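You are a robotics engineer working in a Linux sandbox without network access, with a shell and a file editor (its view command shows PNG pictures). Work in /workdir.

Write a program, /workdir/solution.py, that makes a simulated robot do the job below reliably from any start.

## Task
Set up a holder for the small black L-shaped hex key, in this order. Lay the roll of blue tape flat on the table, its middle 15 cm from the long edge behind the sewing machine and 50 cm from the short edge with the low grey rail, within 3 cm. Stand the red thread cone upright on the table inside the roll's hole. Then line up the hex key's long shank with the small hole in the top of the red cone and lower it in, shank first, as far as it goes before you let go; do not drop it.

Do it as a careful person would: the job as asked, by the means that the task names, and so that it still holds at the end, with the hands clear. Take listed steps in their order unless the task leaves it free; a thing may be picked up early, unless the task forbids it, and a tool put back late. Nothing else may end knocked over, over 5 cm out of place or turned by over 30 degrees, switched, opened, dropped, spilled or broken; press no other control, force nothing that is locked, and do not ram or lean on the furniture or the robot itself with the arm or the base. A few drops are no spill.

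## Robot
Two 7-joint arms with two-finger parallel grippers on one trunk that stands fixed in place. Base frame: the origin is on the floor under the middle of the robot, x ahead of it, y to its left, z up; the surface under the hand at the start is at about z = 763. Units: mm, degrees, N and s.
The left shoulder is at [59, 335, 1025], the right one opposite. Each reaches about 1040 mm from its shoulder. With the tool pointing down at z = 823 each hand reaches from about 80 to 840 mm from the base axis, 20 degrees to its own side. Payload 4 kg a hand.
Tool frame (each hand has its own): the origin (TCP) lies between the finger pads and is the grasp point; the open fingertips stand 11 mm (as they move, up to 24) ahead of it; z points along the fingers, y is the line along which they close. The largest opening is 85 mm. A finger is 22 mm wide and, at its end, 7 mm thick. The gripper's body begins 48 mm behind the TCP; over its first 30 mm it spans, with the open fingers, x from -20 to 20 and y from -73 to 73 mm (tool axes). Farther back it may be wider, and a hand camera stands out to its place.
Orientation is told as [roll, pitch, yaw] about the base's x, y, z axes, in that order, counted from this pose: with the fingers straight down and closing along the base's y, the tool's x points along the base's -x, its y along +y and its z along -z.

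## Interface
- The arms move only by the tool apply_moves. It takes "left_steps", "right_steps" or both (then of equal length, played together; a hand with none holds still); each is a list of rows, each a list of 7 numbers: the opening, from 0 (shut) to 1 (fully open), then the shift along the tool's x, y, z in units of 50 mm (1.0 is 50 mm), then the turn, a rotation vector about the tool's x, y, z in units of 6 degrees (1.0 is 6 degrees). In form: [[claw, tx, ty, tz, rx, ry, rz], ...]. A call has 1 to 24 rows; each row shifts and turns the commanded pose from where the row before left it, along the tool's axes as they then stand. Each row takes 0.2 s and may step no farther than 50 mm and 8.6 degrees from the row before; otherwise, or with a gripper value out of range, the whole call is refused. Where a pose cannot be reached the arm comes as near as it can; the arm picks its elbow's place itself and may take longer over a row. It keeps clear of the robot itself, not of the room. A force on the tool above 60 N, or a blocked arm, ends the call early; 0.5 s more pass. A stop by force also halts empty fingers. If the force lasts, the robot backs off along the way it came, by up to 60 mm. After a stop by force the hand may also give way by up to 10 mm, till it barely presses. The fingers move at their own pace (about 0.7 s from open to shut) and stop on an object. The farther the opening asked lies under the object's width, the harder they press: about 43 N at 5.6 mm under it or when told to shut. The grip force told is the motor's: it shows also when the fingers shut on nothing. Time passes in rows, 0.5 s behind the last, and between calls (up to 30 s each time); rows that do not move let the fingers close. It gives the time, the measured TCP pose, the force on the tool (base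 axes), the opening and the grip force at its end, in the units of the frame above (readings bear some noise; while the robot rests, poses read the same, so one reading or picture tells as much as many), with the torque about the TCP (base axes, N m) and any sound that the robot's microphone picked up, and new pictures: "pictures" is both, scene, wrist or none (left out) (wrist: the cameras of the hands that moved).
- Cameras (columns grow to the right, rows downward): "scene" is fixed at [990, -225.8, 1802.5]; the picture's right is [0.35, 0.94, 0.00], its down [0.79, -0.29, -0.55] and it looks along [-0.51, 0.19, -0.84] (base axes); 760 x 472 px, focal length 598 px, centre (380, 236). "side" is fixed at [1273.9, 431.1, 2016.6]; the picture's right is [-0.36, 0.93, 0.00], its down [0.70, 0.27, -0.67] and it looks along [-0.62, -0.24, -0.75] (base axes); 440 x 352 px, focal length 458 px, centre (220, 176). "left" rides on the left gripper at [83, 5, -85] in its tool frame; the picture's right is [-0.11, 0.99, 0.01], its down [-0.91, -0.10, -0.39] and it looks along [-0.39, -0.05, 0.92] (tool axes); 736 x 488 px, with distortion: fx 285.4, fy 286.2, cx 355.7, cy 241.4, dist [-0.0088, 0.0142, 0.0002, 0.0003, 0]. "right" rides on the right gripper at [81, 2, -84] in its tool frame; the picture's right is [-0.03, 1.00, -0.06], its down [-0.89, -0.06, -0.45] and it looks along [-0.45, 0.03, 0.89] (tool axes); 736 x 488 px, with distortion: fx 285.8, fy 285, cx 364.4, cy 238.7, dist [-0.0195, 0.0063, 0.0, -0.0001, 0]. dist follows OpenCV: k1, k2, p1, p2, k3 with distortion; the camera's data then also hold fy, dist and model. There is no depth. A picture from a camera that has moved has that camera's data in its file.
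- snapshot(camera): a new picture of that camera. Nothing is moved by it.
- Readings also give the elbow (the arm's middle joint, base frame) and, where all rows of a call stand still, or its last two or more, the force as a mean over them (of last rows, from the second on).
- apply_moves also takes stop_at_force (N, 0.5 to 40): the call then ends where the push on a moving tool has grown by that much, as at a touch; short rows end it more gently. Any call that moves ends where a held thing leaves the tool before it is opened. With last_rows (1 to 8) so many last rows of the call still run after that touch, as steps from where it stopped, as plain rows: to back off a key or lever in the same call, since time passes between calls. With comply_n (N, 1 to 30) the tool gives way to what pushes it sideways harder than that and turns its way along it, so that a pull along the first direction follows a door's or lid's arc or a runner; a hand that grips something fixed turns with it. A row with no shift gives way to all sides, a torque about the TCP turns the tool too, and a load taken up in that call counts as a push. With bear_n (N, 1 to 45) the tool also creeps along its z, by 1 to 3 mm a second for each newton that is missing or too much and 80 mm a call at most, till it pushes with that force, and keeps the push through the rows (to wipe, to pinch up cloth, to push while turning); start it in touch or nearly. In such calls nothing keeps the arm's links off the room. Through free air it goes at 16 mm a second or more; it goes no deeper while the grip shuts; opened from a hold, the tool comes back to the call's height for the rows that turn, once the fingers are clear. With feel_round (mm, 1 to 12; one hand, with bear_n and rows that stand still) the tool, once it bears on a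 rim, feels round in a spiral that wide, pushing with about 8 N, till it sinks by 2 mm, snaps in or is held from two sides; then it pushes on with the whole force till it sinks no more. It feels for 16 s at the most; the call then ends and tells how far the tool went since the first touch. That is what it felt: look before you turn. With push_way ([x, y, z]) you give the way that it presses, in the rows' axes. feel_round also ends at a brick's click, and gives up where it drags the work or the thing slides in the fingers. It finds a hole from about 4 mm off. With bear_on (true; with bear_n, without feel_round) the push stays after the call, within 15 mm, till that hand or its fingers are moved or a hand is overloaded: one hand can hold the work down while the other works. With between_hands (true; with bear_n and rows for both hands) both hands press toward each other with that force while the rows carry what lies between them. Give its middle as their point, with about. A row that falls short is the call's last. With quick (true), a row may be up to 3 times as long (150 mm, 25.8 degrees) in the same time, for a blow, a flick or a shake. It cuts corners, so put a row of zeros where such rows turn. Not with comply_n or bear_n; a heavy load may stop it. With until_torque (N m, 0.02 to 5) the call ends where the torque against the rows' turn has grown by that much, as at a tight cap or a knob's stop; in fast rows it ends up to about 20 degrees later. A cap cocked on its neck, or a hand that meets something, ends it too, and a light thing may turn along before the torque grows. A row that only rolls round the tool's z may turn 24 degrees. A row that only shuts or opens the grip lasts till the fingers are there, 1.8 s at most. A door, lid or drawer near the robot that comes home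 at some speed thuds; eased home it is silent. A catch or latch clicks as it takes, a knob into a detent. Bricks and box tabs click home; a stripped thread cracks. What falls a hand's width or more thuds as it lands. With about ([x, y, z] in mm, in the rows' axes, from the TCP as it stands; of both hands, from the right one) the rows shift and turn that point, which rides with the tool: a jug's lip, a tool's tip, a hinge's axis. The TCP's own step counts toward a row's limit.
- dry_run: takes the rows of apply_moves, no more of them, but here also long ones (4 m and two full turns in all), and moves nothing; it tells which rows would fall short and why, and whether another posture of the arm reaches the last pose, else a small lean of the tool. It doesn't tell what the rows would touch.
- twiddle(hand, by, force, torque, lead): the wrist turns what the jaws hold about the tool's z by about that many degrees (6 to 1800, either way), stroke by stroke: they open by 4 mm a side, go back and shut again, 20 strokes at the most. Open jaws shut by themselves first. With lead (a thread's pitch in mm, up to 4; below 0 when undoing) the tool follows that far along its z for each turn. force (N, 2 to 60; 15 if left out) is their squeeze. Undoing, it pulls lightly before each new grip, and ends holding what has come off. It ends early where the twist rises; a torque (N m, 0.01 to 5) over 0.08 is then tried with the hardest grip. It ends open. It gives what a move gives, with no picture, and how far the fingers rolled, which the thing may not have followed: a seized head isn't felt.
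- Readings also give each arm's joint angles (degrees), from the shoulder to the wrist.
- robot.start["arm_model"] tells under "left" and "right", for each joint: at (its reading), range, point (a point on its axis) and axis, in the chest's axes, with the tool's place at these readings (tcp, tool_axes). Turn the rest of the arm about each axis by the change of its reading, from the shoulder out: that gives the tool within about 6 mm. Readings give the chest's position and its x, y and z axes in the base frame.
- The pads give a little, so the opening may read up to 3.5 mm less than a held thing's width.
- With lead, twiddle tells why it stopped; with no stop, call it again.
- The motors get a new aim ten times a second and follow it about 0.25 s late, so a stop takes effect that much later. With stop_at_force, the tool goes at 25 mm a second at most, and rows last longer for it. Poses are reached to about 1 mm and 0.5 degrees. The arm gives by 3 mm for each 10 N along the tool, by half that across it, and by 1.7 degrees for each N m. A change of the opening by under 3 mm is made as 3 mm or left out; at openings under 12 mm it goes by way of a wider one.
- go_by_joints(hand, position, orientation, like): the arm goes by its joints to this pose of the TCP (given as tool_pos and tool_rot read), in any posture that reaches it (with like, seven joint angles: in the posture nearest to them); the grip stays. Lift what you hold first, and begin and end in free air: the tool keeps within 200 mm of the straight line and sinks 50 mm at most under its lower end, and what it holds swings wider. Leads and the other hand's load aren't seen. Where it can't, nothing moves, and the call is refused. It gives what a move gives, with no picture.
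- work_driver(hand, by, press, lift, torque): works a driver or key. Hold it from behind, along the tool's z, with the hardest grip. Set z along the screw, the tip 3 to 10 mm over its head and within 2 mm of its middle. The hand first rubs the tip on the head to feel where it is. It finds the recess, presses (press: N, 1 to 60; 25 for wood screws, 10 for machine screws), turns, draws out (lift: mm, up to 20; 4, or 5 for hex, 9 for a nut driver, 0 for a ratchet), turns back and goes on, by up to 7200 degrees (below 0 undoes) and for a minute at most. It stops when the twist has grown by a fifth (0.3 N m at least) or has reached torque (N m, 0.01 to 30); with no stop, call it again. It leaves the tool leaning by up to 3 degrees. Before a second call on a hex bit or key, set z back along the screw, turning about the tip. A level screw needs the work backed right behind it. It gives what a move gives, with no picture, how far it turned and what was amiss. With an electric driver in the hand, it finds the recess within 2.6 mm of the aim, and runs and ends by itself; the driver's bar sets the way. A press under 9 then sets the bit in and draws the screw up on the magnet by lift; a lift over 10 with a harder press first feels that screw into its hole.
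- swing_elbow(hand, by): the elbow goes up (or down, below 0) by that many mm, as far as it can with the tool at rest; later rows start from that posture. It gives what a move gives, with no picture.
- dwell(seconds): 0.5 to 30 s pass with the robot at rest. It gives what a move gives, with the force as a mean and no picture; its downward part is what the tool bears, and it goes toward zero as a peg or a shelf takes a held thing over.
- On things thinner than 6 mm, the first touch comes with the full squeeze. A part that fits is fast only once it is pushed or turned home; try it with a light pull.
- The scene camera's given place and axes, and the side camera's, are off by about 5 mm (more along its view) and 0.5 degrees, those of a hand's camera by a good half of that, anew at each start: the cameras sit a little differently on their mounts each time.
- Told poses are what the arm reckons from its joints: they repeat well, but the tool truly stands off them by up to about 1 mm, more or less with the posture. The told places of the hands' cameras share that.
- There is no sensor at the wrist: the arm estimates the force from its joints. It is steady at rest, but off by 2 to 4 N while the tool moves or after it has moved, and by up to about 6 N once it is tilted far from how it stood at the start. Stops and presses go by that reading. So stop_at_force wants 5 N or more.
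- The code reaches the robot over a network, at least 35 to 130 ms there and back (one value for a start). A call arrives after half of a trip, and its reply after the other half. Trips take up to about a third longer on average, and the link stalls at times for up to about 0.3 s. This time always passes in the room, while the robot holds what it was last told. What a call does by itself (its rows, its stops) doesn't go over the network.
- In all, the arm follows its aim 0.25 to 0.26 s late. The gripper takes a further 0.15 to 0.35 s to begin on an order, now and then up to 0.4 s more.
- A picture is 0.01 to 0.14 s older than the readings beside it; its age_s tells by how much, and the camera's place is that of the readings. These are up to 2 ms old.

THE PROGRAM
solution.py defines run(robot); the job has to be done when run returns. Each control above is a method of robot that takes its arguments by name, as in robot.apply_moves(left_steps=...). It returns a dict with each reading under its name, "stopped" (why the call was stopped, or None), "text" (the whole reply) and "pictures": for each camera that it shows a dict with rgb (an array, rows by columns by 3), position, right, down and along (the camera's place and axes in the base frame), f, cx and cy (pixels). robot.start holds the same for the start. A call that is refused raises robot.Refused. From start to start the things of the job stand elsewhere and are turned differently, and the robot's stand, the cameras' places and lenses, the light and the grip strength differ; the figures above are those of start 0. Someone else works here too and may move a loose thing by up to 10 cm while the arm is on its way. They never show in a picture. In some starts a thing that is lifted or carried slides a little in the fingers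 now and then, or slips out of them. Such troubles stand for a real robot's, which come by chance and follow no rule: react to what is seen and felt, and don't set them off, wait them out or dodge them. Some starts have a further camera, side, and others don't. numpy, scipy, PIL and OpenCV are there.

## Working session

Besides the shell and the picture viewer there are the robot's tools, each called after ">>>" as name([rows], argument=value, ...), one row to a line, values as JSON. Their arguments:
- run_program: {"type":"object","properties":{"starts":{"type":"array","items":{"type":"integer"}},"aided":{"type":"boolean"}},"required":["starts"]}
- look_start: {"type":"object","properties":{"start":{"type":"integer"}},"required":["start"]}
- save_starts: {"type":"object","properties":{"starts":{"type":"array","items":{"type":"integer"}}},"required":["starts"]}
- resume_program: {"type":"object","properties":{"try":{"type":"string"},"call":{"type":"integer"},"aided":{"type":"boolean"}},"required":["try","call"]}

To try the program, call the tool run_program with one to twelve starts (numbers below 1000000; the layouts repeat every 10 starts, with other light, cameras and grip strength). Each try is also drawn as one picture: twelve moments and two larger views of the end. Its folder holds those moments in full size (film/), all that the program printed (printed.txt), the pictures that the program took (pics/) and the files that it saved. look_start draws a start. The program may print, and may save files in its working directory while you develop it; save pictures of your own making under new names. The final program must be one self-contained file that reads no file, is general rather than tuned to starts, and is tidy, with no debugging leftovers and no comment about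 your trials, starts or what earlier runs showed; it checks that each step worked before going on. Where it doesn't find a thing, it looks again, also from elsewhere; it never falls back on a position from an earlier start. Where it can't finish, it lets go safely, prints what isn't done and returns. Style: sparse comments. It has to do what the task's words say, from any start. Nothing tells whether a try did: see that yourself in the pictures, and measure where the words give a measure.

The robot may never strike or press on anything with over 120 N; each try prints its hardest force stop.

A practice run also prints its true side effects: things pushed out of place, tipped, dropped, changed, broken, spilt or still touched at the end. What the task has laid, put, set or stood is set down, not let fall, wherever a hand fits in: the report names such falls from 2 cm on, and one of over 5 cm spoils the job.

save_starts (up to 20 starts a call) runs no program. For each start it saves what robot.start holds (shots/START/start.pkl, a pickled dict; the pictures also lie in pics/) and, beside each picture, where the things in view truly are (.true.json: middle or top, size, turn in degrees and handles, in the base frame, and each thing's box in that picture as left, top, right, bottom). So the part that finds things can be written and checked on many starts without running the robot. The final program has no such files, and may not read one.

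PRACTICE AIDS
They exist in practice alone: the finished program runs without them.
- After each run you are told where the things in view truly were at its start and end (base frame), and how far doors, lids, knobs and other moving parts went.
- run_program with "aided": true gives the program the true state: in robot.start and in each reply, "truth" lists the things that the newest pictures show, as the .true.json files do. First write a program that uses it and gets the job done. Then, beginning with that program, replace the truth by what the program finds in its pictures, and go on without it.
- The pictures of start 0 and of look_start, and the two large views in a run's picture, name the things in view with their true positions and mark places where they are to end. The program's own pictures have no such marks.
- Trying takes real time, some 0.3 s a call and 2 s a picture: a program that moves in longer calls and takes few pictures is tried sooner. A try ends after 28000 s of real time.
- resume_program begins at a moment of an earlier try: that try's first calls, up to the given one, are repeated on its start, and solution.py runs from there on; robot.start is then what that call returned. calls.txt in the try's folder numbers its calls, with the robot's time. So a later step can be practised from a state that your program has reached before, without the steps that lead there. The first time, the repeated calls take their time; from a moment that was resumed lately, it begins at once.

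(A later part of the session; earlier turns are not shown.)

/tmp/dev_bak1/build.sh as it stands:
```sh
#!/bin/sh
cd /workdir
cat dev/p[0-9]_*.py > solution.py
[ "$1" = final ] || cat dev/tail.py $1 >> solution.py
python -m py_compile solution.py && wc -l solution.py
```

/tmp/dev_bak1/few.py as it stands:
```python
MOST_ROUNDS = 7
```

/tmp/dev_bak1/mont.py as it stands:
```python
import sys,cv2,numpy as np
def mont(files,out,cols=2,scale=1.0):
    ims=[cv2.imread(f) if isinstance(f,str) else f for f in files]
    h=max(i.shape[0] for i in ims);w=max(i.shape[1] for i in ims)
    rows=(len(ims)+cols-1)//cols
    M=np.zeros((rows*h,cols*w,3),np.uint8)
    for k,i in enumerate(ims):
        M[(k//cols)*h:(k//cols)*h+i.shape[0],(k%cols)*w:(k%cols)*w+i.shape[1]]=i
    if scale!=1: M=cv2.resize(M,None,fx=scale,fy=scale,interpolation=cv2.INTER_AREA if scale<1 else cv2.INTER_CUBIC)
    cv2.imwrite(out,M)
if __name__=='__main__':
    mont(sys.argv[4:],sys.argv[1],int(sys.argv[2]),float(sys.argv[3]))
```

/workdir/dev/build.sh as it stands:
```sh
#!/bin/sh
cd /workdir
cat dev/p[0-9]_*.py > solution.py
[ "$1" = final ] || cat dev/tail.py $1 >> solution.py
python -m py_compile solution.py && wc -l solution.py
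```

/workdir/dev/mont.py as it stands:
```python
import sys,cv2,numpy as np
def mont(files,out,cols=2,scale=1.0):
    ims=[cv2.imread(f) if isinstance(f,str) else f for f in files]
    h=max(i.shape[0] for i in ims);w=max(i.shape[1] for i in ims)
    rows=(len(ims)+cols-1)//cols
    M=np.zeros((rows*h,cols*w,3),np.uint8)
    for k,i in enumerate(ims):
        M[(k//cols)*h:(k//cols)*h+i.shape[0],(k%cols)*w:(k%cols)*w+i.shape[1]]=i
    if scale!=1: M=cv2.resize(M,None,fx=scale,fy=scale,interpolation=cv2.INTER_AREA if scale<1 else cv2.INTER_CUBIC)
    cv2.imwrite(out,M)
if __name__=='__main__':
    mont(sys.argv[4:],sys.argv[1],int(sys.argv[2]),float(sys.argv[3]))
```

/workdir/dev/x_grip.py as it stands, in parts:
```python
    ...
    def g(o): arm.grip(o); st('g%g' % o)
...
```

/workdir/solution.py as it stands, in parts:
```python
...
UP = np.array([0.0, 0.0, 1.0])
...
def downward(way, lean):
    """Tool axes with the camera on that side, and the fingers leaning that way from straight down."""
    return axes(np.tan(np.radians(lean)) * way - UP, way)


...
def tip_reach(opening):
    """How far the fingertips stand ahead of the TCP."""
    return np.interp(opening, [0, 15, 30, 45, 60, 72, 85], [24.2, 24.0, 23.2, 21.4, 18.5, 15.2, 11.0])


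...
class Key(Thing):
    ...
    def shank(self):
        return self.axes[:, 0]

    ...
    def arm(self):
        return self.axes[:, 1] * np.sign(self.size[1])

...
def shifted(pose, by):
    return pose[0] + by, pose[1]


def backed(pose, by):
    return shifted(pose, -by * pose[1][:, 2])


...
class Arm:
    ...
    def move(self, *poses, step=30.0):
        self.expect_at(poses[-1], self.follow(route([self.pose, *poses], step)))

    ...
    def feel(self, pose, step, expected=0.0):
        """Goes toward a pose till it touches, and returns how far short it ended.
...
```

```bash
cd /workdir && sed -n 331,700p dev/p6_job.py; cat dev/tail.py dev/few.py; cat dev/x_grip.py
```

```text
        into_roll = partial(self.onto, [self.things[Roll].origin])
        arm, endings = self.fetch(Cone, (Cone.grasps, into_roll), (Cone.grasps, self.aside))
        if endings is not into_roll:
            return self.put_aside(arm)
        self.carry(arm, endings)
        self.set_down(arm, self.roll_in)

    def key_pose(self, key, pose, way, depth):
        """The hand's pose with the key's tip that deep in the cone and its short arm pointing that way."""
        corner = self.things[Cone].top + UP * (key.size[0] - depth) + way * np.clip(depth / 25, 0, 2.5)
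        return key.hung_at(corner, way).pose_like(key, pose)

    def into_cone(self, key, pose):
        """Endings that turn the key shank down beside the cone, bring it over the hole and lower it."""
        cone, flat = self.things[Cone], key.set_at(key.foot)
        beside = self.table.along * np.sign((key.origin - cone.origin) @ self.table.along)
        for turn in sorted(range(-180, 180, 12), key=lambda t: angle(spin(UP * t) @ flat.shank, beside) + 0.1 * abs(t)):
            place = self.table.local(cone.origin + 200 * spin(UP * turn) @ flat.shank)
            low = key.set_at(self.table.point(*np.maximum(place[:2], 100), key.LIFT), turn)
            over, inside = (self.key_pose(key, pose, low.arm, depth) for depth in (-25, key.size[0] - 30))
            start = low.pose_like(key, pose)
            yield [start, (level(start[0]) + UP * over[0][2], over[1]), over, inside]

    def cone_in(self, views):
        cone, shares = self.things[Cone].refined(views, (5, 5, 0.01), 0.3, 0.3, reaches=(8, 5, 3, 2))
        if max(shares) < 0.4:
            raise Setback("the cone is no longer where it was")
        self.things[Cone] = cone

    def second_watcher(self, arm, poses):
        """Brings the other hand's camera to where it sees the hole, clear of the arm at the end of the poses."""
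        helper, top, ahead = self.other(arm), self.things[Cone].top, unit(level(poses[-1][1][:, 2]))
        places = [top + 200 * spin(UP * turn) @ ahead + 240 * UP for turn in (0, 30, -30, 60, -60)]
        joints = (arm.chain.track(arm.joints, poses, 0.0) or [arm.joints])[-1]
        viewpoint = self.viewpoint(helper, top + 20 * UP, places, joints)
        if not viewpoint:
            return []
        self.travel(helper, *viewpoint)
        self.cone_in([helper.look()])
        return [helper]

    def lower_key(self, arm, watchers):
        """Lines the shank up with the hole and lowers it; True once the short arm rests on the rim."""
        length = arm.load.size[0]
        for depth in (-12, 25, length - 15):
            for _ in range(4):
                views = [watcher.look() for watcher in watchers]
                self.check_hold(arm, views)
                key = arm.held
                if depth < 0:
                    self.cone_in(views)
                way, now = unit(level(key.arm)), (self.things[Cone].top - key.tip)[2]
                lined_up = self.key_pose(key, arm.pose, way, now)
                if apart(arm.pose, lined_up) < 3:
                    break
                if arm.feel(lined_up, 4):
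                    return False
            if arm.feel(self.key_pose(key, arm.pose, way, depth), 5 if now > 0 else 3):
                return False
        return 0 < arm.feel(self.key_pose(arm.held, arm.pose, way, length + 5), 1.2, 10) < 13

    def insert_key(self):
        arm, endings = self.fetch(Key, (Key.arm_grasps, self.into_cone), (Key.grasps, self.aside))
        if endings != self.into_cone:
            return self.put_aside(arm)
        _, upended, over, _ = self.carry(arm, endings)
        watchers = [arm, *self.second_watcher(arm, route([arm.pose, upended, over]))]
        arm.move(upended, over, step=15)
        try:
            for _ in range(3):
                if self.lower_key(arm, watchers):
                    return self.release_key(arm)
                arm.move((level(arm.pose[0]) + UP * over[0][2], arm.pose[1]), step=8)
            raise Setback("the key does not go all the way into the cone")
        except Setback:
            arm.follow(line(arm.pose, (level(arm.pose[0]) + UP * over[0][2], arm.pose[1]), 8))
            raise

    def release_key(self, arm):
        way = arm.held.arm
        arm.let_go(14.0)
        self.key_let_go = True
        free = shifted(arm.pose, 2.5 * UP)
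        arm.move(free, shifted(backed(free, 12), 6 * way), shifted(backed(free, 50), 15 * way), step=5)

    def key_is_seated(self):
        cone, views = self.things[Cone], []
        for arm, side in zip(self.arms, (-1, 1)):
            views += self.look_at(arm, cone.top, [cone.top + side * 90 * self.table.along + 240 * UP])
            self.park(arm)
        return bool(views) and key_on_rim(views, cone)

    def next_step(self):
        """Looks at the table and does the first step that is not done."""
        if not self.table:
            self.find_table()
        self.survey()
        self.undone = list(STEPS)
        roll = self.find(Roll)
        if norm(level(roll.origin - self.goal)) > 23:
            cone = self.things.get(Cone)
            return self.move_aside(Cone) if cone and roll.surrounds(cone) else self.lay_roll()
        self.undone.pop(0)
        cone = self.find(Cone)
        if not (cone.upright and roll.surrounds(cone)):
            return self.stand_cone()
        self.undone.pop(0)
        if not (self.key_let_go and self.key_is_seated()):
            self.find(Key)
            return self.insert_key()
        self.undone.pop(0)


def run(robot):
    job = Job(robot)
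    for _ in range(MOST_ROUNDS):
        try:
            job.next_step()
        except Setback as setback:
            print(f"Setback: {setback}")
            job.recover()
        if not job.undone:
            print("The holder is set up, with the key in it.")
            return
    for arm in job.arms if job.table else []:
        with suppress(Setback):
            job.park(arm)
    print("Not done: " + "; ".join(job.undone))


# ======== development harness
import pickle, time, traceback
np.set_printoptions(precision=1, suppress=True, linewidth=200)
_out = open('dev.txt', 'w')
def say(*a): print(*a, file=_out, flush=True)
TRUTH = {}
class Spy:
    def __init__(s, robot):
        s.r, s.start, s.Refused, s.log, s.n = robot, robot.start, robot.Refused, [], 0
        s.note('start', {}, robot.start)
    def note(s, name, kw, o):
        q = dict(o); q['pictures'] = {c: {k: v for k, v in p.items() if k != 'rgb'} for c, p in (o.get('pictures') or {}).items()}
        s.log.append((name, kw, q))
        t = o.get('truth') or []
        if isinstance(t, dict): t = t.get('things') or [x for v in t.values() for x in (v['things'] if isinstance(v, dict) else v)]
        for x in t: TRUTH[x['name']] = x
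        if name in ('apply_moves', 'go_by_joints'):
            h = kw.get('hand') or ('left' if 'left_steps' in kw else 'right')
            say('   #%d' % s.n, name[:5], h, 't', o['time'], np.array(o[h + '_tool_pos']), 'F', o[h + '_ft_force'], 'w', o[h + '_grip_width'], o[h + '_grasp_force'], 'q', np.array(o[h + '_joint angles']).round(), ('dq %.0f' % abs(np.subtract(kw['like'], o[h + '_joint angles'])).max()) if 'like' in kw else '', (o['stopped'] or '')[:140])
    def __getattr__(s, name):
        def f(**kw):
            s.n += 1
            try: o = getattr(s.r, name)(**kw)
            except s.Refused as e:
                s.log.append((name, kw, str(e))); say('   #%d REFUSED' % s.n, name, e); raise
            s.note(name, kw, o)
            return o
        return f
def err(t):
    n = {Roll: 'masking tape', Cone: 'red thread cone', Key: 'hex key'}[type(t)]
    c = t.origin + 46 * t.shank + 16.5 * t.arm if isinstance(t, Key) else (t.origin + t.top) / 2
    txt = '%s at %s size %s tilt %.1f' % (t.NAME, c, t.size, angle(t.shank, -UP) if isinstance(t, Key) else angle(t.axis, UP))
    if n in TRUTH: txt += '  ERR %s true tilt %s size %s' % (c - TRUTH[n]['centre'], TRUTH[n]['tilt'], TRUTH[n]['size'][0])
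    return txt
def wrap(cls, name, after):
    f = getattr(cls, name)
    def g(self, *a, **k):
        r = f(self, *a, **k); after(self, r, *a); return r
    setattr(cls, name, g)
def before(cls, name):
    f = getattr(cls, name)
    def g(self, *a, **k):
        say('==', name); return f(self, *a, **k)
    setattr(cls, name, g)
def table_err(job, r):
    say('table', job.goal, job.table.inward * 100)
    if "table's back leaf" in TRUTH:
        leaf = TRUTH["table's back leaf"]; U = heading(leaf['yaw'])
        say('goal ERR', job.goal - (leaf['top'] - 110 * U + 11 * np.cross(U, UP)), [(a.mount, a.mount_share) for a in job.arms])
wrap(Job, 'locate', lambda j, r, kind, views, *a: say(' locate', len(views), err(r) if r else kind.NAME + ' NONE'))
wrap(Thing, 'in_hand', lambda t, r, v, pose: say(' hold', err(r[0]), 'shares', ['%.2f' % x for x in r[1]], 'moved', (r[0].origin - t.origin) @ pose[1], Rotation.from_matrix(r[0].axes @ t.axes.T).as_rotvec(degrees=True) @ pose[1]))
wrap(Job, 'roll_in', lambda j, r, *a: say(' roll_in', err(j.things[Roll])))
wrap(Job, 'cone_in', lambda j, r, *a: say(' cone_in', err(j.things[Cone])))
wrap(Job, 'close_in', lambda j, r, arm, kind, *a: say(' close_in', r, err(j.things[kind])))
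wrap(Job, 'key_is_seated', lambda j, r, *a: say(' seated', r))
wrap(Arm, 'feel', lambda a, r, *x: say(' feel short %.1f' % r))
wrap(Job, 'find_table', table_err)
for n in ('survey', 'lay_roll', 'stand_cone', 'insert_key', 'put_aside', 'recover', 'lower_key', 'release_key', 'set_down'): before(Job, n)
_init = Setback.__init__
def _sb(self, m): say('!! SETBACK', m); Exception.__init__(self, m)
Setback.__init__ = _sb
_run = run
def run(robot):
    spy = Spy(robot); t = time.process_time()
    try: _run(spy)
    finally:
        pickle.dump(spy.log, open('log.pkl', 'wb')); say('cpu', time.process_time() - t)
MOST_ROUNDS = 10
def _run(robot):
    rd = dict(robot.start)
    arm = Arm.__new__(Arm); arm.robot, arm.side, arm.readings, arm.opening, arm.load = robot, 'right', rd, 20.0, None
    MOUNT = [0.5, -0.9, 3.0] if arm.pose[0][2] > 780 else [2.8, 2.7, 4.6]
    arm.mount, arm.mount_share = np.array(MOUNT), 1.0
    z = arm.pose[0][2] - 23.7
    table = Table(np.array([100., -700, z]), np.array([1., 0, 0]))
    out = []; S = {}
    def st(tag): out.append('%s z%.1f w%.1f g%.0f F%.0f%s' % (tag, arm.pose[0][2] - S['p0'][0][2], arm.reading('grip_width'), arm.reading('grasp_force'), arm.reading('ft_force')[2], ' STOP' + ('60' if 'limit' in rd['stopped'] else '') if rd['stopped'] else ''))
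    def press(d): arm.follow([shifted(arm.pose, -d * UP)])
    def g(o): arm.grip(o); st('g%g' % o)
    def ramp(os, **kw):
        arm.opening = os[-1]; arm.call(robot.apply_moves, right_steps=[[o / 85, 0, 0, 0, 0, 0, 0] for o in os], **kw); st('ramp')
    def at(along=30.5, lean=0, roll=0, yaw=0, shank=False):
        key = S['key']
        p, way = (key.origin + along * key.shank, key.shank * np.sign(key.shank[0])) if shank else (key.origin + along * key.arm, -key.arm)
        f = downward(way, lean) @ spin([roll, 0, yaw])
        grasp = backed((p + UP * (0.19 * abs(lean) + 0.3 * abs(roll) - 1.5), f), 23.7)
        arm.move(shifted(grasp, 30 * UP)); arm.move(shifted(grasp, 9 * UP)); arm.feel(shifted(grasp, -8 * UP), 1.5, 11)
        S['p0'] = arm.pose
    def creep(first, step, wide=0):
        o = first
        while o > 1.5:
            if wide or o == first: arm.grip(o + (wide or 3.2))
            arm.grip(o); out.append('%.1f>%.1f%s' % (o, arm.reading('grip_width'), '!' if rd['stopped'] else ''))
            if arm.reading('grasp_force') > 3 or arm.pose[0][2] - S['p0'][0][2] > 1.5: break
            o -= step
        st('end')
    home = None
    for rep in range(REPS):
      for name in NAMES:
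        arm.move(shifted(arm.pose, 48 * UP))
        key = S['key'] = locate_key([arm.look()], table, arm.pose[0])
        if not key: say('R LOST'); return
        home = key.origin + ([80, -50, 0] if MOUNT[0] > 1 else [-60, 0, 0]) if home is None else home
        out.clear()
        eval(name)
        p0 = S['p0']
        arm.follow(line(arm.pose, shifted(p0, 14 * UP), 7)); st('lift')
        def ok(): return arm.reading('grip_width') > 0.5 and arm.reading('grasp_force') > 3
        if ok():
            p1 = shifted(p0, level(home - key.origin))
            arm.follow(line(arm.pose, shifted(p1, 8 * UP), 5) + [shifted(p1, 8 * UP)] * HOLD); st('hold')
        say('R', 'OK  ' if ok() else 'FAIL', name, '|', ' | '.join(out))
        if ok(): arm.follow(line(arm.pose, shifted(p1, 1.5 * UP), 7))
        arm.grip(20.0)
REPS, HOLD = 3, 12
```

```bash
cd /workdir && for r in 013_start1 014_start1; do echo == $r; grep '^R' runs/$r/dev.txt | sort -s -k3,3 -b | cut -c1-330; done
```

```text
== 013_start1
R OK   at(),g(4.5),press(3),g(0) | g4.5 z0.1 w4.8 g0 F2 | g0 z-0.1 w2.4 g86 F8 | lift z11.6 w2.4 g85 F-1 | hold z8.1 w2.4 g86 F-1
R OK   at(),g(4.5),press(3),g(0) | g4.5 z0.0 w4.0 g0 F2 | g0 z-0.2 w2.8 g86 F6 | lift z11.1 w2.8 g86 F-2 | hold z8.4 w2.4 g86 F-0
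R OK   at(),g(4.5),press(3),g(0) | g4.5 z0.1 w4.0 g0 F0 | g0 z-0.1 w3.2 g86 F5 | lift z11.1 w3.2 g87 F-2 | hold z7.9 w3.2 g87 F-1
R OK   at(),g(4.5),press(3),g(0) | g4.5 z0.0 w4.0 g0 F1 | g0 z-0.1 w2.4 g85 F7 | lift z11.1 w2.4 g86 F-2 | hold z7.7 w2.4 g85 F-1
R FAIL at(),g(4.5),press(3),g(0) | g4.5 z0.0 w4.0 g0 F-0 | g0 z2.8 w0.0 g73 F1 STOP | lift z13.0 w0.0 g73 F-2
R FAIL at(),g(4.5),press(3),g(0) | g4.5 z0.1 w4.0 g0 F-0 | g0 z2.5 w0.0 g72 F0 STOP | lift z13.8 w0.0 g73 F-3
R FAIL at(),g(4.5),press(7),g(0) | g4.5 z0.0 w4.0 g0 F1 | g0 z-0.2 w0.0 g73 F0 STOP60 | lift z13.9 w0.0 g73 F-3
R OK   at(),g(4.5),press(7),g(0) | g4.5 z0.1 w4.0 g0 F2 | g0 z-0.1 w2.8 g86 F18 | lift z6.6 w2.8 g86 F-1 | hold z8.7 w2.8 g86 F-1
R OK   at(),g(4.5),press(7),g(0) | g4.5 z0.0 w3.2 g14 F-1 | g0 z0.0 w3.2 g14 F16 | lift z6.4 w3.2 g14 F-2 | hold z8.4 w3.6 g14 F-2
R FAIL at(),g(4.5),press(7),g(0) | g4.5 z0.2 w4.0 g0 F0 | g0 z2.3 w0.0 g82 F17 | lift z5.0 w0.0 g72 F-2 STOP
R FAIL at(),g(4.5),press(7),g(0) | g4.5 z0.0 w4.0 g0 F2 | g0 z-0.2 w2.4 g86 F17 | lift z7.4 w0.0 g72 F-2 STOP
R OK   at(),g(4.5),press(7),g(0) | g4.5 z0.0 w4.0 g0 F-0 | g0 z-0.1 w2.8 g86 F15 | lift z7.1 w2.8 g86 F-3 | hold z8.3 w2.8 g86 F-2
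R FAIL at(35,shank=True),g(4.5),press(3),g(0) | g4.5 z2.6 w4.0 g0 F5 | g0 z2.3 w0.0 g82 F10 | lift z9.1 w0.0 g73 F-1 STOP
R FAIL at(35,shank=True),g(4.5),press(3),g(0) | g4.5 z2.8 w4.0 g0 F0 STOP | g0 z2.3 w0.0 g82 F6 | lift z11.2 w0.0 g73 F-2 STOP
R FAIL at(35,shank=True),g(4.5),press(3),g(0) | g4.5 z2.4 w0.0 g8 F4 | g0 z2.2 w0.0 g8 F8 | lift z8.9 w4.0 g0 F-3 STOP
R FAIL at(35,shank=True),g(4.5),press(3),g(0) | g4.5 z2.7 w4.0 g0 F-0 STOP | g0 z2.1 w0.0 g82 F6 | lift z11.5 w0.0 g73 F-2 STOP
R FAIL at(35,shank=True),g(4.5),press(3),g(0) | g4.5 z3.3 w4.0 g0 F-1 STOP | g0 z2.6 w0.0 g81 F5 | lift z11.5 w0.0 g73 F-2 STOP
R OK   at(35,shank=True),g(4.5),press(3),g(0) | g4.5 z0.2 w2.8 g13 F0 | g0 z0.2 w2.8 g13 F6 | lift z10.8 w2.8 g13 F-2 | hold z7.9 w2.8 g14 F-1
R FAIL at(45,shank=True),g(0) | g0 z2.2 w0.0 g74 F5 | lift z11.7 w0.0 g73 F-1
R FAIL at(45,shank=True),g(0) | g0 z2.3 w0.0 g82 F4 | lift z11.4 w0.0 g73 F-1 STOP
R FAIL at(45,shank=True),g(0) | g0 z2.8 w0.0 g73 F2 STOP60 | lift z13.5 w0.0 g73 F-4
R FAIL at(45,shank=True),g(0) | g0 z2.4 w0.0 g82 F4 | lift z11.3 w0.0 g73 F-3 STOP
R FAIL at(45,shank=True),g(0) | g0 z2.3 w0.0 g82 F4 | lift z11.3 w0.0 g73 F-2 STOP
R FAIL at(45,shank=True),g(0) | g0 z2.4 w0.0 g82 F3 | lift z11.5 w0.0 g73 F-3 STOP
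R OK   at(55,shank=True),g(4.5),press(7),g(0) | g4.5 z0.2 w2.8 g13 F1 | g0 z0.1 w2.8 g14 F15 | lift z6.8 w2.8 g14 F-2 | hold z8.3 w2.8 g13 F-2
R FAIL at(55,shank=True),g(4.5),press(7),g(0) | g4.5 z0.0 w4.0 g0 F1 | g0 z2.6 w0.0 g73 F2 STOP | lift z12.2 w0.0 g72 F-2
R FAIL at(55,shank=True),g(4.5),press(7),g(0) | g4.5 z-0.1 w4.0 g0 F-0 | g0 z-0.5 w0.0 g73 F14 | lift z3.8 w0.0 g73 F-2 STOP
R OK   at(55,shank=True),g(4.5),press(7),g(0) | g4.5 z0.2 w2.8 g12 F0 | g0 z0.4 w2.8 g13 F15 | lift z6.2 w2.8 g14 F-1 | hold z8.8 w2.8 g13 F-1
R FAIL at(55,shank=True),g(4.5),press(7),g(0) | g4.5 z0.1 w4.0 g0 F1 | g0 z2.3 w0.0 g81 F17 | lift z4.7 w0.0 g73 F-2 STOP
R FAIL at(55,shank=True),g(4.5),press(7),g(0) | g4.5 z0.0 w4.0 g0 F0 | g0 z2.4 w0.0 g73 F-1 STOP | lift z13.9 w0.0 g72 F-3
== 014_start1
R FAIL at(),creep(4.8,0.3) | 4.8>4.0 | 4.5>4.0 | 4.2>4.0 | 3.9>4.0 | 3.6>4.0 | 3.3>4.0 | 3.0>4.0 | 2.7>4.0 | 2.4>0.0 | end z2.5 w0.0 g8 F10 | lift z11.6 w2.4 g0 F-2
R FAIL at(),creep(4.8,0.3) | 4.8>3.6! | end z2.6 w3.6 g0 F-1 STOP | lift z13.6 w4.0 g0 F-2
R FAIL at(),creep(4.8,0.3) | 4.8>4.0 | 4.5>4.0 | 4.2>4.0 | 3.9>4.0 | 3.6>4.0 | 3.3>4.0 | 3.0>4.0 | 2.7>4.0 | 2.4>4.0 | 2.1>4.0 | 1.8>2.4 | end z0.2 w2.4 g54 F0 | lift z14.0 w0.0 g0 F-3 STOP
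R FAIL at(),creep(4.8,0.3,3.5) | 4.8>4.8 | 4.5>4.8 | 4.2>4.0 | 3.9>3.2 | 3.6>3.6 | 3.3>4.0 | 3.0>1.6 | end z1.4 w1.6 g12 F5 | lift z12.6 w2.4 g0 F-3
R OK   at(),creep(4.8,0.3,3.5) | 4.8>4.4 | 4.5>4.0 | 4.2>4.0 | 3.9>3.6 | 3.6>2.8 | end z0.1 w2.8 g86 F-0 | lift z13.9 w2.8 g86 F-3 | hold z8.4 w2.8 g86 F-0
R OK   at(),creep(4.8,0.3,3.5) | 4.8>5.6! | 4.5>4.4 | 4.2>3.6 | 3.9>2.8 | end z0.2 w2.8 g19 F-1 | lift z14.1 w2.8 g18 F-2 | hold z7.5 w2.8 g19 F-1
R FAIL at(45,shank=True),creep(4.8,0.3) | 4.8>4.0 | 4.5>4.0 | 4.2>4.0 | 3.9>4.0 | 3.6>4.0 | 3.3>4.0 | 3.0>4.0 | 2.7>4.0 | 2.4>4.0 | 2.1>4.0 | 1.8>11.2 | 1.5>1.6 | end z2.1 w1.6 g0 F4 | lift z11.9 w1.6 g0 F-3
R FAIL at(45,shank=True),creep(4.8,0.3) | 4.8>4.4 | 4.5>4.4 | 4.2>4.4 | 3.9>4.4 | 3.6>4.4 | 3.3>4.4 | 3.0>4.4 | 2.7>4.4 | 2.4>2.0 | end z2.5 w2.0 g0 F3 | lift z11.1 w2.0 g0 F-2
R FAIL at(45,shank=True),creep(4.8,0.3) | 4.8>4.0 | 4.5>4.0 | 4.2>4.0 | 3.9>4.0 | 3.6>4.0 | 3.3>3.6 | 3.0>4.0 | 2.7>4.0 | 2.4>4.0 | 2.1>4.0 | 1.8>10.8 | 1.5>0.0 | end z2.7 w0.0 g0 F1 | lift z10.8 w1.2 g0 F-2
R FAIL at(45,shank=True),creep(4.8,0.3,3.5) | 4.8>4.8 | 4.5>4.4 | 4.2>3.2 | 3.9>3.6 | 3.6>3.2 | end z2.0 w3.2 g0 F4 | lift z12.6 w3.2 g0 F-3
R OK   at(45,shank=True),creep(4.8,0.3,3.5) | 4.8>4.8 | 4.5>3.6 | 4.2>4.8 | 3.9>2.8 | end z0.1 w2.8 g21 F0 | lift z13.9 w2.8 g20 F-2 | hold z8.2 w2.8 g21 F1
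R OK   at(45,shank=True),creep(4.8,0.3,3.5) | 4.8>4.8 | 4.5>3.6 | 4.2>4.0 | 3.9>3.6 | 3.6>3.2! | end z0.1 w3.2 g16 F1 STOP | lift z14.4 w2.8 g86 F-4 | hold z7.8 w2.8 g85 F0
R OK   at(45,shank=True),creep(5.7,0.3,8) | 5.7>4.4 | 5.4>4.8 | 5.1>5.6 | 4.8>5.2 | 4.5>4.8 | 4.2>3.2 | end z0.2 w3.2 g18 F1 | lift z14.4 w3.2 g18 F-2 | hold z8.4 w2.8 g18 F-1
R FAIL at(45,shank=True),creep(5.7,0.3,8) | 5.7>6.0 | 5.4>6.0 | 5.1>4.0 | 4.8>4.4 | 4.5>4.8 | 4.2>3.6 | 3.9>4.0 | 3.6>4.0 | 3.3>4.0 | 3.0>2.4 | end z2.5 w2.4 g0 F4 | lift z11.5 w2.4 g0 F-2
R FAIL at(45,shank=True),creep(5.7,0.3,8) | 5.7>6.0 | 5.4>6.0 | 5.1>6.0 | 4.8>4.0 | 4.5>4.0 | 4.2>3.6 | 3.9>3.6 | 3.6>3.2 | 3.3>4.0 | end z2.2 w4.0 g0 F5 | lift z11.3 w4.0 g0 F-2
```

```bash
cd /workdir && for r in 010_start1 011_start4 012_start4; do echo == $r; grep '^R' runs/$r/dev.txt | sort -s -k3,3 -b | cut -c1-230; done; cat dev/common.py dev/ed.py; tail -3 solution.py
```

```text
== 010_start1
R FAIL g(4.5),g(0) | g4.5 z0.1 w4.0 g0 F1 STOP | g0 z2.5 w0.0 g81 F3 STOP60 | lift z12.5 w0.0 g73 F-1 STOP
R OK   g(4.5),g(0) | g4.5 z0.1 w4.0 g0 F1 | g0 z0.0 w2.8 g86 F1 | lift z13.6 w2.8 g87 F-1
R OK   g(4.5),press(3),g(0) | g4.5 z0.1 w4.0 g0 F1 | g0 z-0.2 w2.8 g86 F8 | lift z10.9 w2.8 g85 F-2
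R FAIL g(4.8),g(1.5) | g4.8 z0.0 w4.0 g0 F0 | g1.5 z2.6 w0.0 g73 F2 STOP60 | lift z13.8 w0.0 g73 F-1
R OK   g(4.8),g(1.5) | g4.8 z0.1 w4.0 g0 F1 | g1.5 z0.0 w2.8 g86 F1 | lift z13.7 w2.8 g87 F-0
R FAIL g(6),ramp([6,6,6,0,0,0,0],bear_n=10) | g6 z0.1 w6.0 g0 F1 | ramp z2.6 w0.0 g82 F9 | lift z8.6 w0.0 g53 F-2 STOP
R FAIL ramp([20,20,20,0,0,0,0],bear_n=10) | ramp z2.2 w0.0 g82 F9 | lift z8.3 w0.0 g66 F-2 STOP
R FAIL ramp([20,20,20,0,0,0,0],bear_n=10) | ramp z-0.4 w0.0 g70 F1 STOP | lift z14.3 w0.0 g70 F-2
R OK   ramp([20,20,20,0,0,0,0],bear_n=20) | ramp z0.1 w2.8 g42 F21 | lift z5.0 w2.8 g42 F-1
R FAIL ramp([20,20,20,0,0,0,0],bear_n=20) | ramp z-0.3 w3.2 g85 F20 | lift z4.5 w0.0 g71 F-2 STOP
== 011_start4
R FAIL at(18),g(0) | g0 z2.7 w0.0 g26 F-1 STOP | lift z14.0 w0.0 g26 F-1
R FAIL at(18),g(0) | g0 z2.5 w0.0 g23 F4 | lift z11.2 w0.0 g27 F-3 STOP
R FAIL at(18),g(0) | g0 z1.9 w0.0 g26 F4 | lift z12.4 w0.0 g26 F0
R FAIL at(37),g(0) | g0 z2.3 w0.0 g23 F4 | lift z11.6 w0.0 g27 F-3 STOP
R FAIL at(37),g(0) | g0 z2.3 w0.0 g23 F4 | lift z11.6 w0.0 g26 F-2 STOP
R FAIL at(37),g(0) | g0 z2.3 w0.0 g26 F4 STOP60 | lift z12.1 w0.0 g26 F0
R OK   at(46,shank=True),g(0) | g0 z0.0 w3.1 g29 F-1 | lift z14.6 w2.8 g27 F-1 | hold z7.5 w2.8 g28 F-1
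R OK   at(46,shank=True),g(0) | g0 z0.1 w3.1 g28 F0 | lift z14.1 w3.1 g27 F-2 | hold z8.2 w2.8 g28 F-1
R OK   at(46,shank=True),g(0) | g0 z0.1 w2.8 g28 F-0 | lift z13.5 w2.8 g28 F-2 | hold z8.2 w2.8 g28 F-1
R FAIL at(lean=-12),g(0) | g0 z2.4 w0.0 g23 F4 | lift z11.6 w0.0 g27 F-2 STOP
R FAIL at(lean=-12),g(0) | g0 z2.1 w0.0 g26 F3 STOP60 | lift z12.4 w0.0 g27 F-0
R FAIL at(lean=-12),g(0) | g0 z1.0 w1.8 g26 F3 | lift z2.6 w0.0 g26 F2 STOP60
R FAIL at(lean=-4),g(0) | g0 z2.0 w0.0 g26 F3 | lift z12.1 w0.0 g27 F-1
R OK   at(lean=-4),g(0) | g0 z0.0 w2.8 g27 F0 | lift z14.0 w2.8 g27 F-2 | hold z8.0 w2.8 g27 F-1
R FAIL at(lean=-4),g(0) | g0 z2.4 w0.0 g27 F4 | lift z11.8 w0.0 g26 F-1
R FAIL at(lean=4),g(0) | g0 z1.7 w0.0 g25 F2 | lift z12.1 w0.0 g24 F-2
R FAIL at(lean=4),g(0) | g0 z2.1 w0.0 g23 F0 STOP60 | lift z13.3 w0.0 g27 F-1 STOP
R FAIL at(lean=4),g(0) | g0 z2.0 w2.4 g0 F0 STOP60 | lift z12.8 w0.0 g27 F-2
R FAIL at(roll=3),g(0) | g0 z1.8 w0.0 g26 F3 | lift z12.0 w0.0 g26 F-1
R FAIL at(roll=3),g(0) | g0 z1.5 w0.0 g23 F3 | lift z11.7 w0.0 g27 F-1 STOP
R FAIL at(roll=3),g(0) | g0 z1.9 w0.0 g26 F2 | lift z12.1 w0.0 g26 F-0
R FAIL at(yaw=10),g(0) | g0 z2.5 w0.0 g24 F4 | lift z9.9 w0.0 g26 F0 STOP
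R FAIL at(yaw=10),g(0) | g0 z2.3 w0.0 g27 F4 | lift z11.6 w0.0 g27 F-1
R FAIL at(yaw=10),g(0) | g0 z2.4 w0.0 g23 F4 | lift z11.2 w0.0 g26 F-1 STOP
== 012_start4
R LOST
R FAIL at(),g(2.4) | g2.4 z0.3 w2.4 g27 F0 | lift z2.6 w0.0 g3 F4 STOP60
R FAIL at(),g(2.4) | g2.4 z2.9 w2.1 g0 F-1 STOP | lift z14.2 w2.1 g0 F-1
R FAIL at(),g(2.4) | g2.4 z0.3 w2.4 g27 F2 | lift z13.3 w0.0 g0 F-2 STOP
R FAIL at(),g(3.0) | g3 z0.0 w3.8 g0 F-0 | lift z13.8 w3.8 g0 F-2
R FAIL at(),g(3.0) | g3 z2.5 w2.1 g0 F2 STOP | lift z12.9 w2.1 g0 F-1
R FAIL at(),g(3.0) | g3 z0.0 w3.8 g0 F1 | lift z14.0 w3.8 g0 F-2
R OK   at(),g(4.5),press(3),g(0) | g4.5 z0.0 w3.8 g0 F-1 | g0 z0.3 w2.4 g27 F5 | lift z10.5 w2.4 g27 F-0 | hold z8.2 w2.4 g28 F-2
R OK   at(),g(4.5),press(3),g(0) | g4.5 z0.0 w3.8 g0 F-0 | g0 z-0.1 w3.1 g28 F6 | lift z11.4 w3.1 g28 F-1 | hold z8.1 w3.1 g28 F-0
R OK   at(),g(4.5),press(7),g(0) | g4.5 z0.1 w3.8 g0 F-2 | g0 z0.0 w2.8 g27 F14 | lift z6.6 w2.4 g28 F-2 | hold z8.0 w2.4 g28 F-1
R OK   at(),g(4.5),press(7),g(0) | g4.5 z0.0 w3.8 g0 F-1 | g0 z-0.2 w2.4 g28 F16 | lift z7.1 w2.4 g27 F-1 | hold z8.0 w2.4 g27 F-2
R FAIL at(),press(7),g(0) | g0 z-0.2 w2.4 g27 F14 | lift z6.8 w0.0 g26 F-2 STOP
R FAIL at(),press(7),g(0) | g0 z0.1 w2.4 g28 F16 | lift z7.2 w0.0 g26 F-1 STOP
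R FAIL at(),press(7),ramp([17,14,11,8,5,2,2,2]) | ramp z0.1 w11.2 g0 F-1 STOP | lift z14.1 w2.4 g0 F-0
R OK   at(),press(7),ramp([17,14,11,8,5,2,2,2]) | ramp z-0.1 w2.8 g14 F15 | lift z6.3 w2.4 g14 F-2 | hold z8.1 w2.4 g14 F-1
R OK   at(22,shank=True),g(0) | g0 z0.1 w3.1 g28 F-1 | lift z14.0 w3.1 g29 F-1 | hold z7.5 w3.1 g28 F-2
R OK   at(22,shank=True),g(0) | g0 z0.1 w3.1 g27 F-0 | lift z13.9 w3.1 g28 F-2 | hold z7.9 w3.1 g27 F-0
R OK   at(22,shank=True),g(0) | g0 z0.1 w3.1 g28 F0 | lift z13.8 w3.1 g28 F-1 | hold z8.2 w3.1 g28 F-0
R OK   at(35,shank=True),g(0) | g0 z0.0 w3.1 g28 F-2 | lift z13.9 w3.1 g28 F-1 | hold z7.8 w3.1 g28 F-2
R OK   at(35,shank=True),g(0) | g0 z0.2 w3.1 g28 F0 | lift z14.0 w3.1 g27 F-1 | hold z7.9 w2.8 g28 F-0
R OK   at(35,shank=True),g(0) | g0 z0.0 w3.1 g28 F1 | lift z14.2 w3.1 g28 F-2 | hold z7.9 w3.1 g28 F-0
R OK   at(60,shank=True),g(0) | g0 z0.0 w2.8 g28 F0 | lift z13.6 w2.8 g28 F-2 | hold z8.3 w2.8 g28 F-2
R OK   at(60,shank=True),g(0) | g0 z0.1 w2.8 g28 F-0 | lift z14.1 w2.8 g28 F-1 | hold z7.7 w2.8 g28 F-1
R OK   at(60,shank=True),g(0) | g0 z0.0 w2.8 g27 F-0 | lift z14.8 w2.8 g28 F-1 | hold z7.6 w2.8 g27 F-0
R OK   at(88,shank=True),g(0) | g0 z0.1 w2.8 g28 F-0 | lift z12.7 w2.8 g27 F0 | hold z8.4 w2.8 g28 F-2
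R FAIL at(88,shank=True),g(0) | g0 z2.4 w0.0 g27 F5 | lift z12.0 w0.0 g27 F-1
R OK   at(88,shank=True),g(0) | g0 z0.1 w2.8 g27 F-0 | lift z14.1 w2.8 g27 F-1 | hold z8.4 w2.8 g27 F-2
import pickle,time,glob,json,sys
sys.path.insert(0,'dev')
from mont import mont
for f in sorted(glob.glob('dev/p[0-9]_*.py')): exec(compile(open(f).read(),f,'exec'))
np.set_printoptions(precision=2,suppress=True,linewidth=160)
def tool(d,h): return np.array(d[h+'_tool_pos']), Rotation.from_euler('xyz', d[h + '_tool_rot'], degrees=True).as_matrix() @ TOOL_DOWN
def start(s): return pickle.load(open(f'shots/{s}/start.pkl','rb'))
def mounts(d): return {h:calibrate(View(d["pictures"][h]),tool(d,h))[0] for h in ('left','right')}
def truth(s):
    T={}
    for f in glob.glob(f'shots/{s}/pics/*.true.json'):
        for o in json.load(open(f))['things']: T[o['name']]=o
    return T
def true_things(T):
    leaf=T["table's back leaf"]; U=heading(leaf['yaw']);V=np.cross(U,UP); goal=leaf['top']-110*U+11*V
    tb=Table(goal-500*U-150*V,V)
    k=T['hex key'];kx=heading(k['yaw']);ky=np.cross(UP,kx);kc=k['centre']+kx*46-ky*16.5
    return tb,{Roll:Roll(tb.under(T['masking tape']['centre']),np.eye(3),np.array([T['masking tape']['size'][0]/2])),
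      Cone:Cone(tb.under(T['red thread cone']['centre']),np.eye(3),np.array([118.])),
      Key:Key(tb.under(kc)+1.5*UP,axes(UP,-kx),np.array(Key.LENGTHS)*[1,-1])}
class Run:
        s.path=path if path.startswith('runs') else glob.glob('runs/'+path)[0]
        s.log=pickle.load(open(s.path+'/log.pkl','rb'))
        s.M={h:calibrate(View(s.pic(0,h)),tool(s.log[0][2],h))[0] for h in ('left','right')}
        s.snaps=[(i,e[1]['camera']) for i,e in enumerate(s.log) if e[0]=='snapshot']
    def pic(s,i,c=None):
        c=c or s.log[i][1]['camera']
        if i==0: f=f'{s.path}/pics/000_{c}.png'
        else:
            fs=sorted((f for f in glob.glob(s.path+'/pics/*.png') if '/000_' not in f),key=lambda f:int(f.split('/')[-1].split('_')[0]))
            f=fs[[k for k,_ in s.snaps].index(i)]; assert c in f
        return dict(s.log[i][2]['pictures'][c],rgb=cv2.imread(f)[...,::-1].copy())
    def view(s,i): return View(s.pic(i),s.M[s.log[i][1]['camera']])
    def state(s,i):
        while s.log[i][0]=='snapshot' or isinstance(s.log[i][2],str): i-=1
        return s.log[i][2]
    def pose(s,i,h=None): return tool(s.state(i),h or s.log[i][1]['camera'])
    def truth(s,i):
        T={}
        for e in s.log[:i+1]:
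            if not isinstance(e[2],str):
                for x in e[2].get('truth') or []: T[x['name']]=x
        return T
def overlay(pic,view,things,scale=3,box=None):
    px=np.concatenate([view.project(t.points) for t in things])
    lo,hi=box or (np.maximum(px.min(0)-30,0).astype(int),np.minimum(px.max(0)+30,view.size).astype(int))
    im=cv2.resize(np.ascontiguousarray(pic[lo[1]:hi[1],lo[0]:hi[0],::-1]),None,fx=scale,fy=scale,interpolation=cv2.INTER_CUBIC)
    for t,col in zip(things,[(0,255,0),(0,255,255),(255,255,0),(255,0,255)]):
        for o in t.outlines(view):
            for q in view.project(t.points[o.index]): cv2.circle(im,tuple(np.int32((q-lo+0.5)*scale)),1,col,-1)
    return im
def gray(a,lo,hi): return np.repeat(np.uint8(np.clip((a-lo)/(hi-lo),0,1)*255)[...,None],3,2)
def sub(f, a, b, n=1):
    f = [x for x in __import__('glob').glob(f'/workdir/dev/{f}*.py')][0]
    s = open(f).read()
    assert s.count(a) == n, (f, s.count(a), a)
    open(f, 'w').write(s.replace(a, b))
REPS, HOLD = 3, 12
REPS, HOLD = 3, 6
NAMES = ['at(),creep(4.8,0.3)', 'at(),creep(4.8,0.3,3.5)', 'at(45,shank=True),creep(4.8,0.3)', 'at(45,shank=True),creep(4.8,0.3,3.5)', 'at(45,shank=True),creep(5.7,0.3,8)']
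```

```bash
cd /workdir && python - <<'E'
s=open('dev/x_grip.py').read()
s=s.replace("    def creep(", '''    def across(off=0):
        key = S['key']; W = S['W'] = abs(key.size[1]) + 1.6
        p = key.origin + (W / 2 - 1.6) * key.arm - off * key.shank
        f = downward(key.shank * np.sign(key.shank[0]), 0)
        arm.opening = W + 8
        grasp = backed((p - UP * 1.5, f), tip_reach(W + 8))
        arm.move(shifted(grasp, 30 * UP)); arm.move(shifted(grasp, 9 * UP)); arm.feel(shifted(grasp, -8 * UP), 1.5, 11)
        S['p0'] = arm.pose; out.append('W%.1f' % W)
    def gw(under): g(round(S['W'] - under, 1))
    def creep(''')
open('dev/x_grip.py','w').write(s)
E
dev/build.sh dev/x_grip.py; cat >> solution.py <<'E'

REPS, HOLD = 3, 6
NAMES = ['across(0),gw(2)', 'across(6),gw(2)', 'across(6),gw(3.5)', 'across(0),g(0)', 'across(6),g(0)']
E
```

```text
1598 solution.py
```

>>> resume_program(try="006_start1", call=199)

```text
start 1: the program ran to its end; ended at 387 s after 34 calls; force stops 0; side effects: none; picture: runs/015_start1/film.png
truly, at the start (base frame, mm): masking tape middle [706.0, -33.0, 765.0], turned -5.0 degrees; table's back leaf top [739.0, 37.0, 752.0], turned 45.0 degrees; red thread cone middle [803.0, 217.0, 811.0], turned 128.0 degrees; hex key middle [413.0, -147.0, 753.0], turned 124.0 degrees
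truly, at the end (base frame, mm): masking tape middle [665.0, -51.0, 765.0], turned -3.0 degrees; table's back leaf top [739.0, 37.0, 752.0], turned 45.0 degrees; red thread cone middle [664.0, -50.0, 811.0], turned 128.0 degrees; hex key middle [383.0, -294.0, 753.0], turned 1.0 degrees; brown patch middle [597.0, -480.0, 768.0], its own corners [[553.0, -556.0, 768.0], [680.0, -509.0, 768.0], [641.0, -403.0, 768.0], [513.0, -451.0, 768.0]], 100% lying open; brown patch middle [597.0, -482.0, 767.0], its own corners [[557.0, -560.0, 767.0], [681.0, -507.0, 767.0], [629.0, -401.0, 767.0], [512.0, -457.0, 767.0]], 100% lying open; tied bundle of patches middle [599.0, -483.0, 759.0], turned 17.0 degrees; tied bundle of patches middle [744.0, -357.0, 837.0], turned 46.0 degrees; brown patch middle [746.0, -358.0, 856.0], its own corners [[749.0, -446.0, 856.0], [832.0, -338.0, 856.0], [743.0, -269.0, 856.0], [660.0, -377.0, 856.0]], 100% lying open; brown patch middle [746.0, -359.0, 854.0], its own corners [[750.0, -445.0, 853.0], [834.0, -347.0, 854.0], [751.0, -271.0, 854.0], [659.0, -370.0, 854.0]], 100% lying open; tied bundle of patches middle [748.0, -357.0, 805.0], turned 48.0 degrees; brown patch middle [747.0, -360.0, 855.0], its own corners [[739.0, -448.0, 855.0], [834.0, -360.0, 855.0], [756.0, -272.0, 855.0], [660.0, -368.0, 855.0]], 100% lying open; tied bundle of patches middle [747.0, -355.0, 770.0], turned 47.0 degrees; blue thread cone middle [957.0, 207.0, 811.0], turned 86.0 degrees; tied bundle of patches middle [683.0, -637.0, 841.0], turned 37.0 degrees; tied bundle of patches middle [685.0, -635.0, 807.0], turned 34.0 degrees
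```

```bash
cd /workdir && cut -c1-220 runs/015_start1/dev.txt | tail -45; ls runs/015_start1/pics | tail
```

```text
   #1 apply right t 342.9 [ 370.5 -211.5  823.5] F [-0.6, 0.1, -1.2] w 20.4 0.1 q [-12.  33. -45. 125.  40.  37. -28.]  
   #3 apply right t 346.4 [ 381.7 -205.7  804.1] F [-1.2, -0.5, 0.4] w 44.4 0.1 q [  7.  30. -19. 124.  20.  29. -98.]  
   #4 apply right t 347.2 [ 383.2 -205.4  782.1] F [-1.0, 0.6, -0.4] w 44.4 0.0 q [  8.  34. -17. 124.  21.  25. -98.]  
   #5 apply right t 349.5 [ 383.  -204.3  773.6] F [-1.5, -0.4, 0.5] w 44.4 0.1 q [  9.  35. -16. 124.  22.  23. -99.]  stopped in row 8 (right hand): the force on the tool changed by as much as was asked; the commanded 
 feel short 8.1
   #6 apply right t 351.1 [ 382.6 -204.7  774.9] F [-0.7, -0.3, 2.1] w 35.6 5.6 q [  9.  34. -15. 125.  22.  23. -99.]  
   #7 apply right t 352.2 [ 383.3 -204.6  785.9] F [-1.2, -0.2, -1.2] w 34.4 0.1 q [  8.  33. -17. 124.  21.  25. -98.]  
R FAIL across(0),gw(2) | W36.4 | g34.4 z1.3 w35.6 g6 F2 | lift z12.3 w34.4 g0 F-1
   #8 apply right t 353.8 [ 383.5 -204.4  785.9] F [-0.6, 0.4, -1.0] w 20.4 0.1 q [  8.  33. -17. 124.  21.  26. -98.]  
   #9 apply right t 354.8 [ 382.5 -204.2  834.9] F [-1.0, 0.9, -1.8] w 20.4 0.0 q [  5.  26. -21. 122.  16.  35. -94.]  
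   #11 apply right t 356.2 [ 379.6 -200.2  802.7] F [-1.5, -0.8, 0.7] w 43.2 0.1 q [  9.  31. -17. 124.  18.  28. -98.]  
   #12 apply right t 357.1 [ 381.  -200.2  783. ] F [-1.8, 0.5, 0.4] w 43.2 0.0 q [  12.   33.  -14.  125.   20.   24. -100.]  
   #13 apply right t 359.8 [ 380.3 -200.7  773.6] F [-0.5, -0.1, -0.2] w 43.2 0.1 q [  12.   34.  -14.  125.   20.   23. -100.]  stopped in row 10 (right hand): the force on the tool changed by as much as was asked; the 
 feel short 7.9
   #14 apply right t 361.8 [ 381.5 -200.   777.8] F [-0.3, 0.5, -1.8] w 33.6 0.0 q [  12.   34.  -13.  125.   20.   23. -100.]  stopped in row 3 (right hand): the held thing left the tool; the commanded pose is now the m
   #15 apply right t 362.8 [ 380.3 -200.4  787.2] F [-0.6, 0.1, -2.7] w 33.6 0.3 q [ 10.  33. -15. 124.  19.  25. -99.]  
R FAIL across(6),gw(2) | W35.4 | g33.4 z4.2 w33.6 g0 F-2 STOP | lift z13.6 w33.6 g0 F-3
   #16 apply right t 364.4 [ 380.2 -200.5  787.2] F [-0.8, 0.2, -2.5] w 19.6 0.1 q [ 10.  33. -15. 124.  19.  25. -99.]  
   #17 apply right t 365.6 [ 379.9 -200.3  835.6] F [-0.4, -0.1, -1.8] w 19.6 0.0 q [  7.  26. -19. 122.  14.  34. -95.]  
   #19 apply right t 366.8 [ 389.3 -196.   802.7] F [-2.2, 1.1, 0.3] w 43.6 0.0 q [  11.   31.  -14.  122.   16.   29. -102.]  
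   #20 apply right t 367.7 [ 390.5 -196.6  783.2] F [-1.6, 1.4, 0.2] w 43.6 0.0 q [  12.   34.  -13.  123.   16.   25. -102.]  
   #21 apply right t 370.0 [ 390.1 -195.1  773.5] F [-1.5, 0.0, 1.3] w 43.6 0.7 q [  13.   35.  -12.  123.   17.   24. -103.]  stopped in row 9 (right hand): the force on the tool changed by as much as was asked; the com
 feel short 7.9
   #22 apply right t 371.6 [ 390. -195.  775.] F [-0.9, 0.6, 4.2] w 31.6 0.5 q [  13.   35.  -12.  123.   17.   24. -103.]  
   #23 apply right t 372.7 [ 390.2 -195.5  786.2] F [-0.4, -0.2, -2.2] w 31.6 0.1 q [  13.   33.  -13.  123.   16.   26. -102.]  
R FAIL across(6),gw(3.5) | W35.2 | g31.7 z1.5 w31.6 g0 F4 | lift z12.7 w31.6 g0 F-2
   #24 apply right t 374.3 [ 390.1 -195.9  786.1] F [-0.3, 0.0, -2.3] w 19.6 0.1 q [  13.   33.  -13.  123.   16.   26. -102.]  
   #25 apply right t 375.4 [ 389.9 -196.   834. ] F [-1.2, 0.4, -1.0] w 19.6 0.1 q [ 10.  27. -16. 120.  12.  34. -99.]  
   #27 apply right t 378.6 [ 426.  -282.   803.8] F [-1.2, 1.0, 0.3] w 42.8 0.2 q [-18.  36. -35. 119.  35.  36. -28.]  
   #28 apply right t 379.4 [ 427.1 -281.8  783.4] F [-0.9, 0.5, 0.7] w 42.8 0.0 q [-15.  38. -32. 119.  37.  32. -31.]  
   #29 apply right t 381.9 [ 427.4 -281.4  773.8] F [-1.0, 0.3, 0.7] w 42.8 0.0 q [-14.  39. -31. 120.  40.  30. -32.]  stopped in row 9 (right hand): the force on the tool changed by as much as was asked; the commanded 
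 feel short 8.0
   #30 apply right t 383.7 [ 428.1 -281.1  778.3] F [-0.8, 0.6, -0.8] w 0.0 70.6 q [-14.  39. -31. 120.  39.  31. -32.]  stopped in row 1 (right hand): the held thing left the tool; the commanded pose is now the measured
   #31 apply right t 384.5 [ 427.6 -280.5  786.1] F [-0.9, 1.2, -2.7] w 0.0 70.3 q [-15.  38. -32. 120.  38.  32. -32.]  stopped in row 2 (right hand): the held thing left the tool; the commanded pose is now the measured
R FAIL across(0),g(0) | W34.4 | g0 z4.5 w0.0 g71 F-1 STOP | lift z12.3 w0.0 g70 F-3 STOP
   #32 apply right t 386.1 [ 427.8 -280.6  786.3] F [-0.7, 1.1, -2.8] w 20.0 0.1 q [-15.  38. -32. 120.  38.  32. -31.]  
   #33 apply right t 387.2 [ 426.7 -280.2  834.4] F [-1.1, -0.6, -1.5] w 20.0 0.1 q [-20.  32. -38. 118.  31.  40. -26.]  
R LOST
cpu 0.5009338210000001
235_right.json
235_right.png
243_right.json
243_right.png
252_right.json
252_right.png
260_right.json
260_right.png
269_right.json
269_right.png
```

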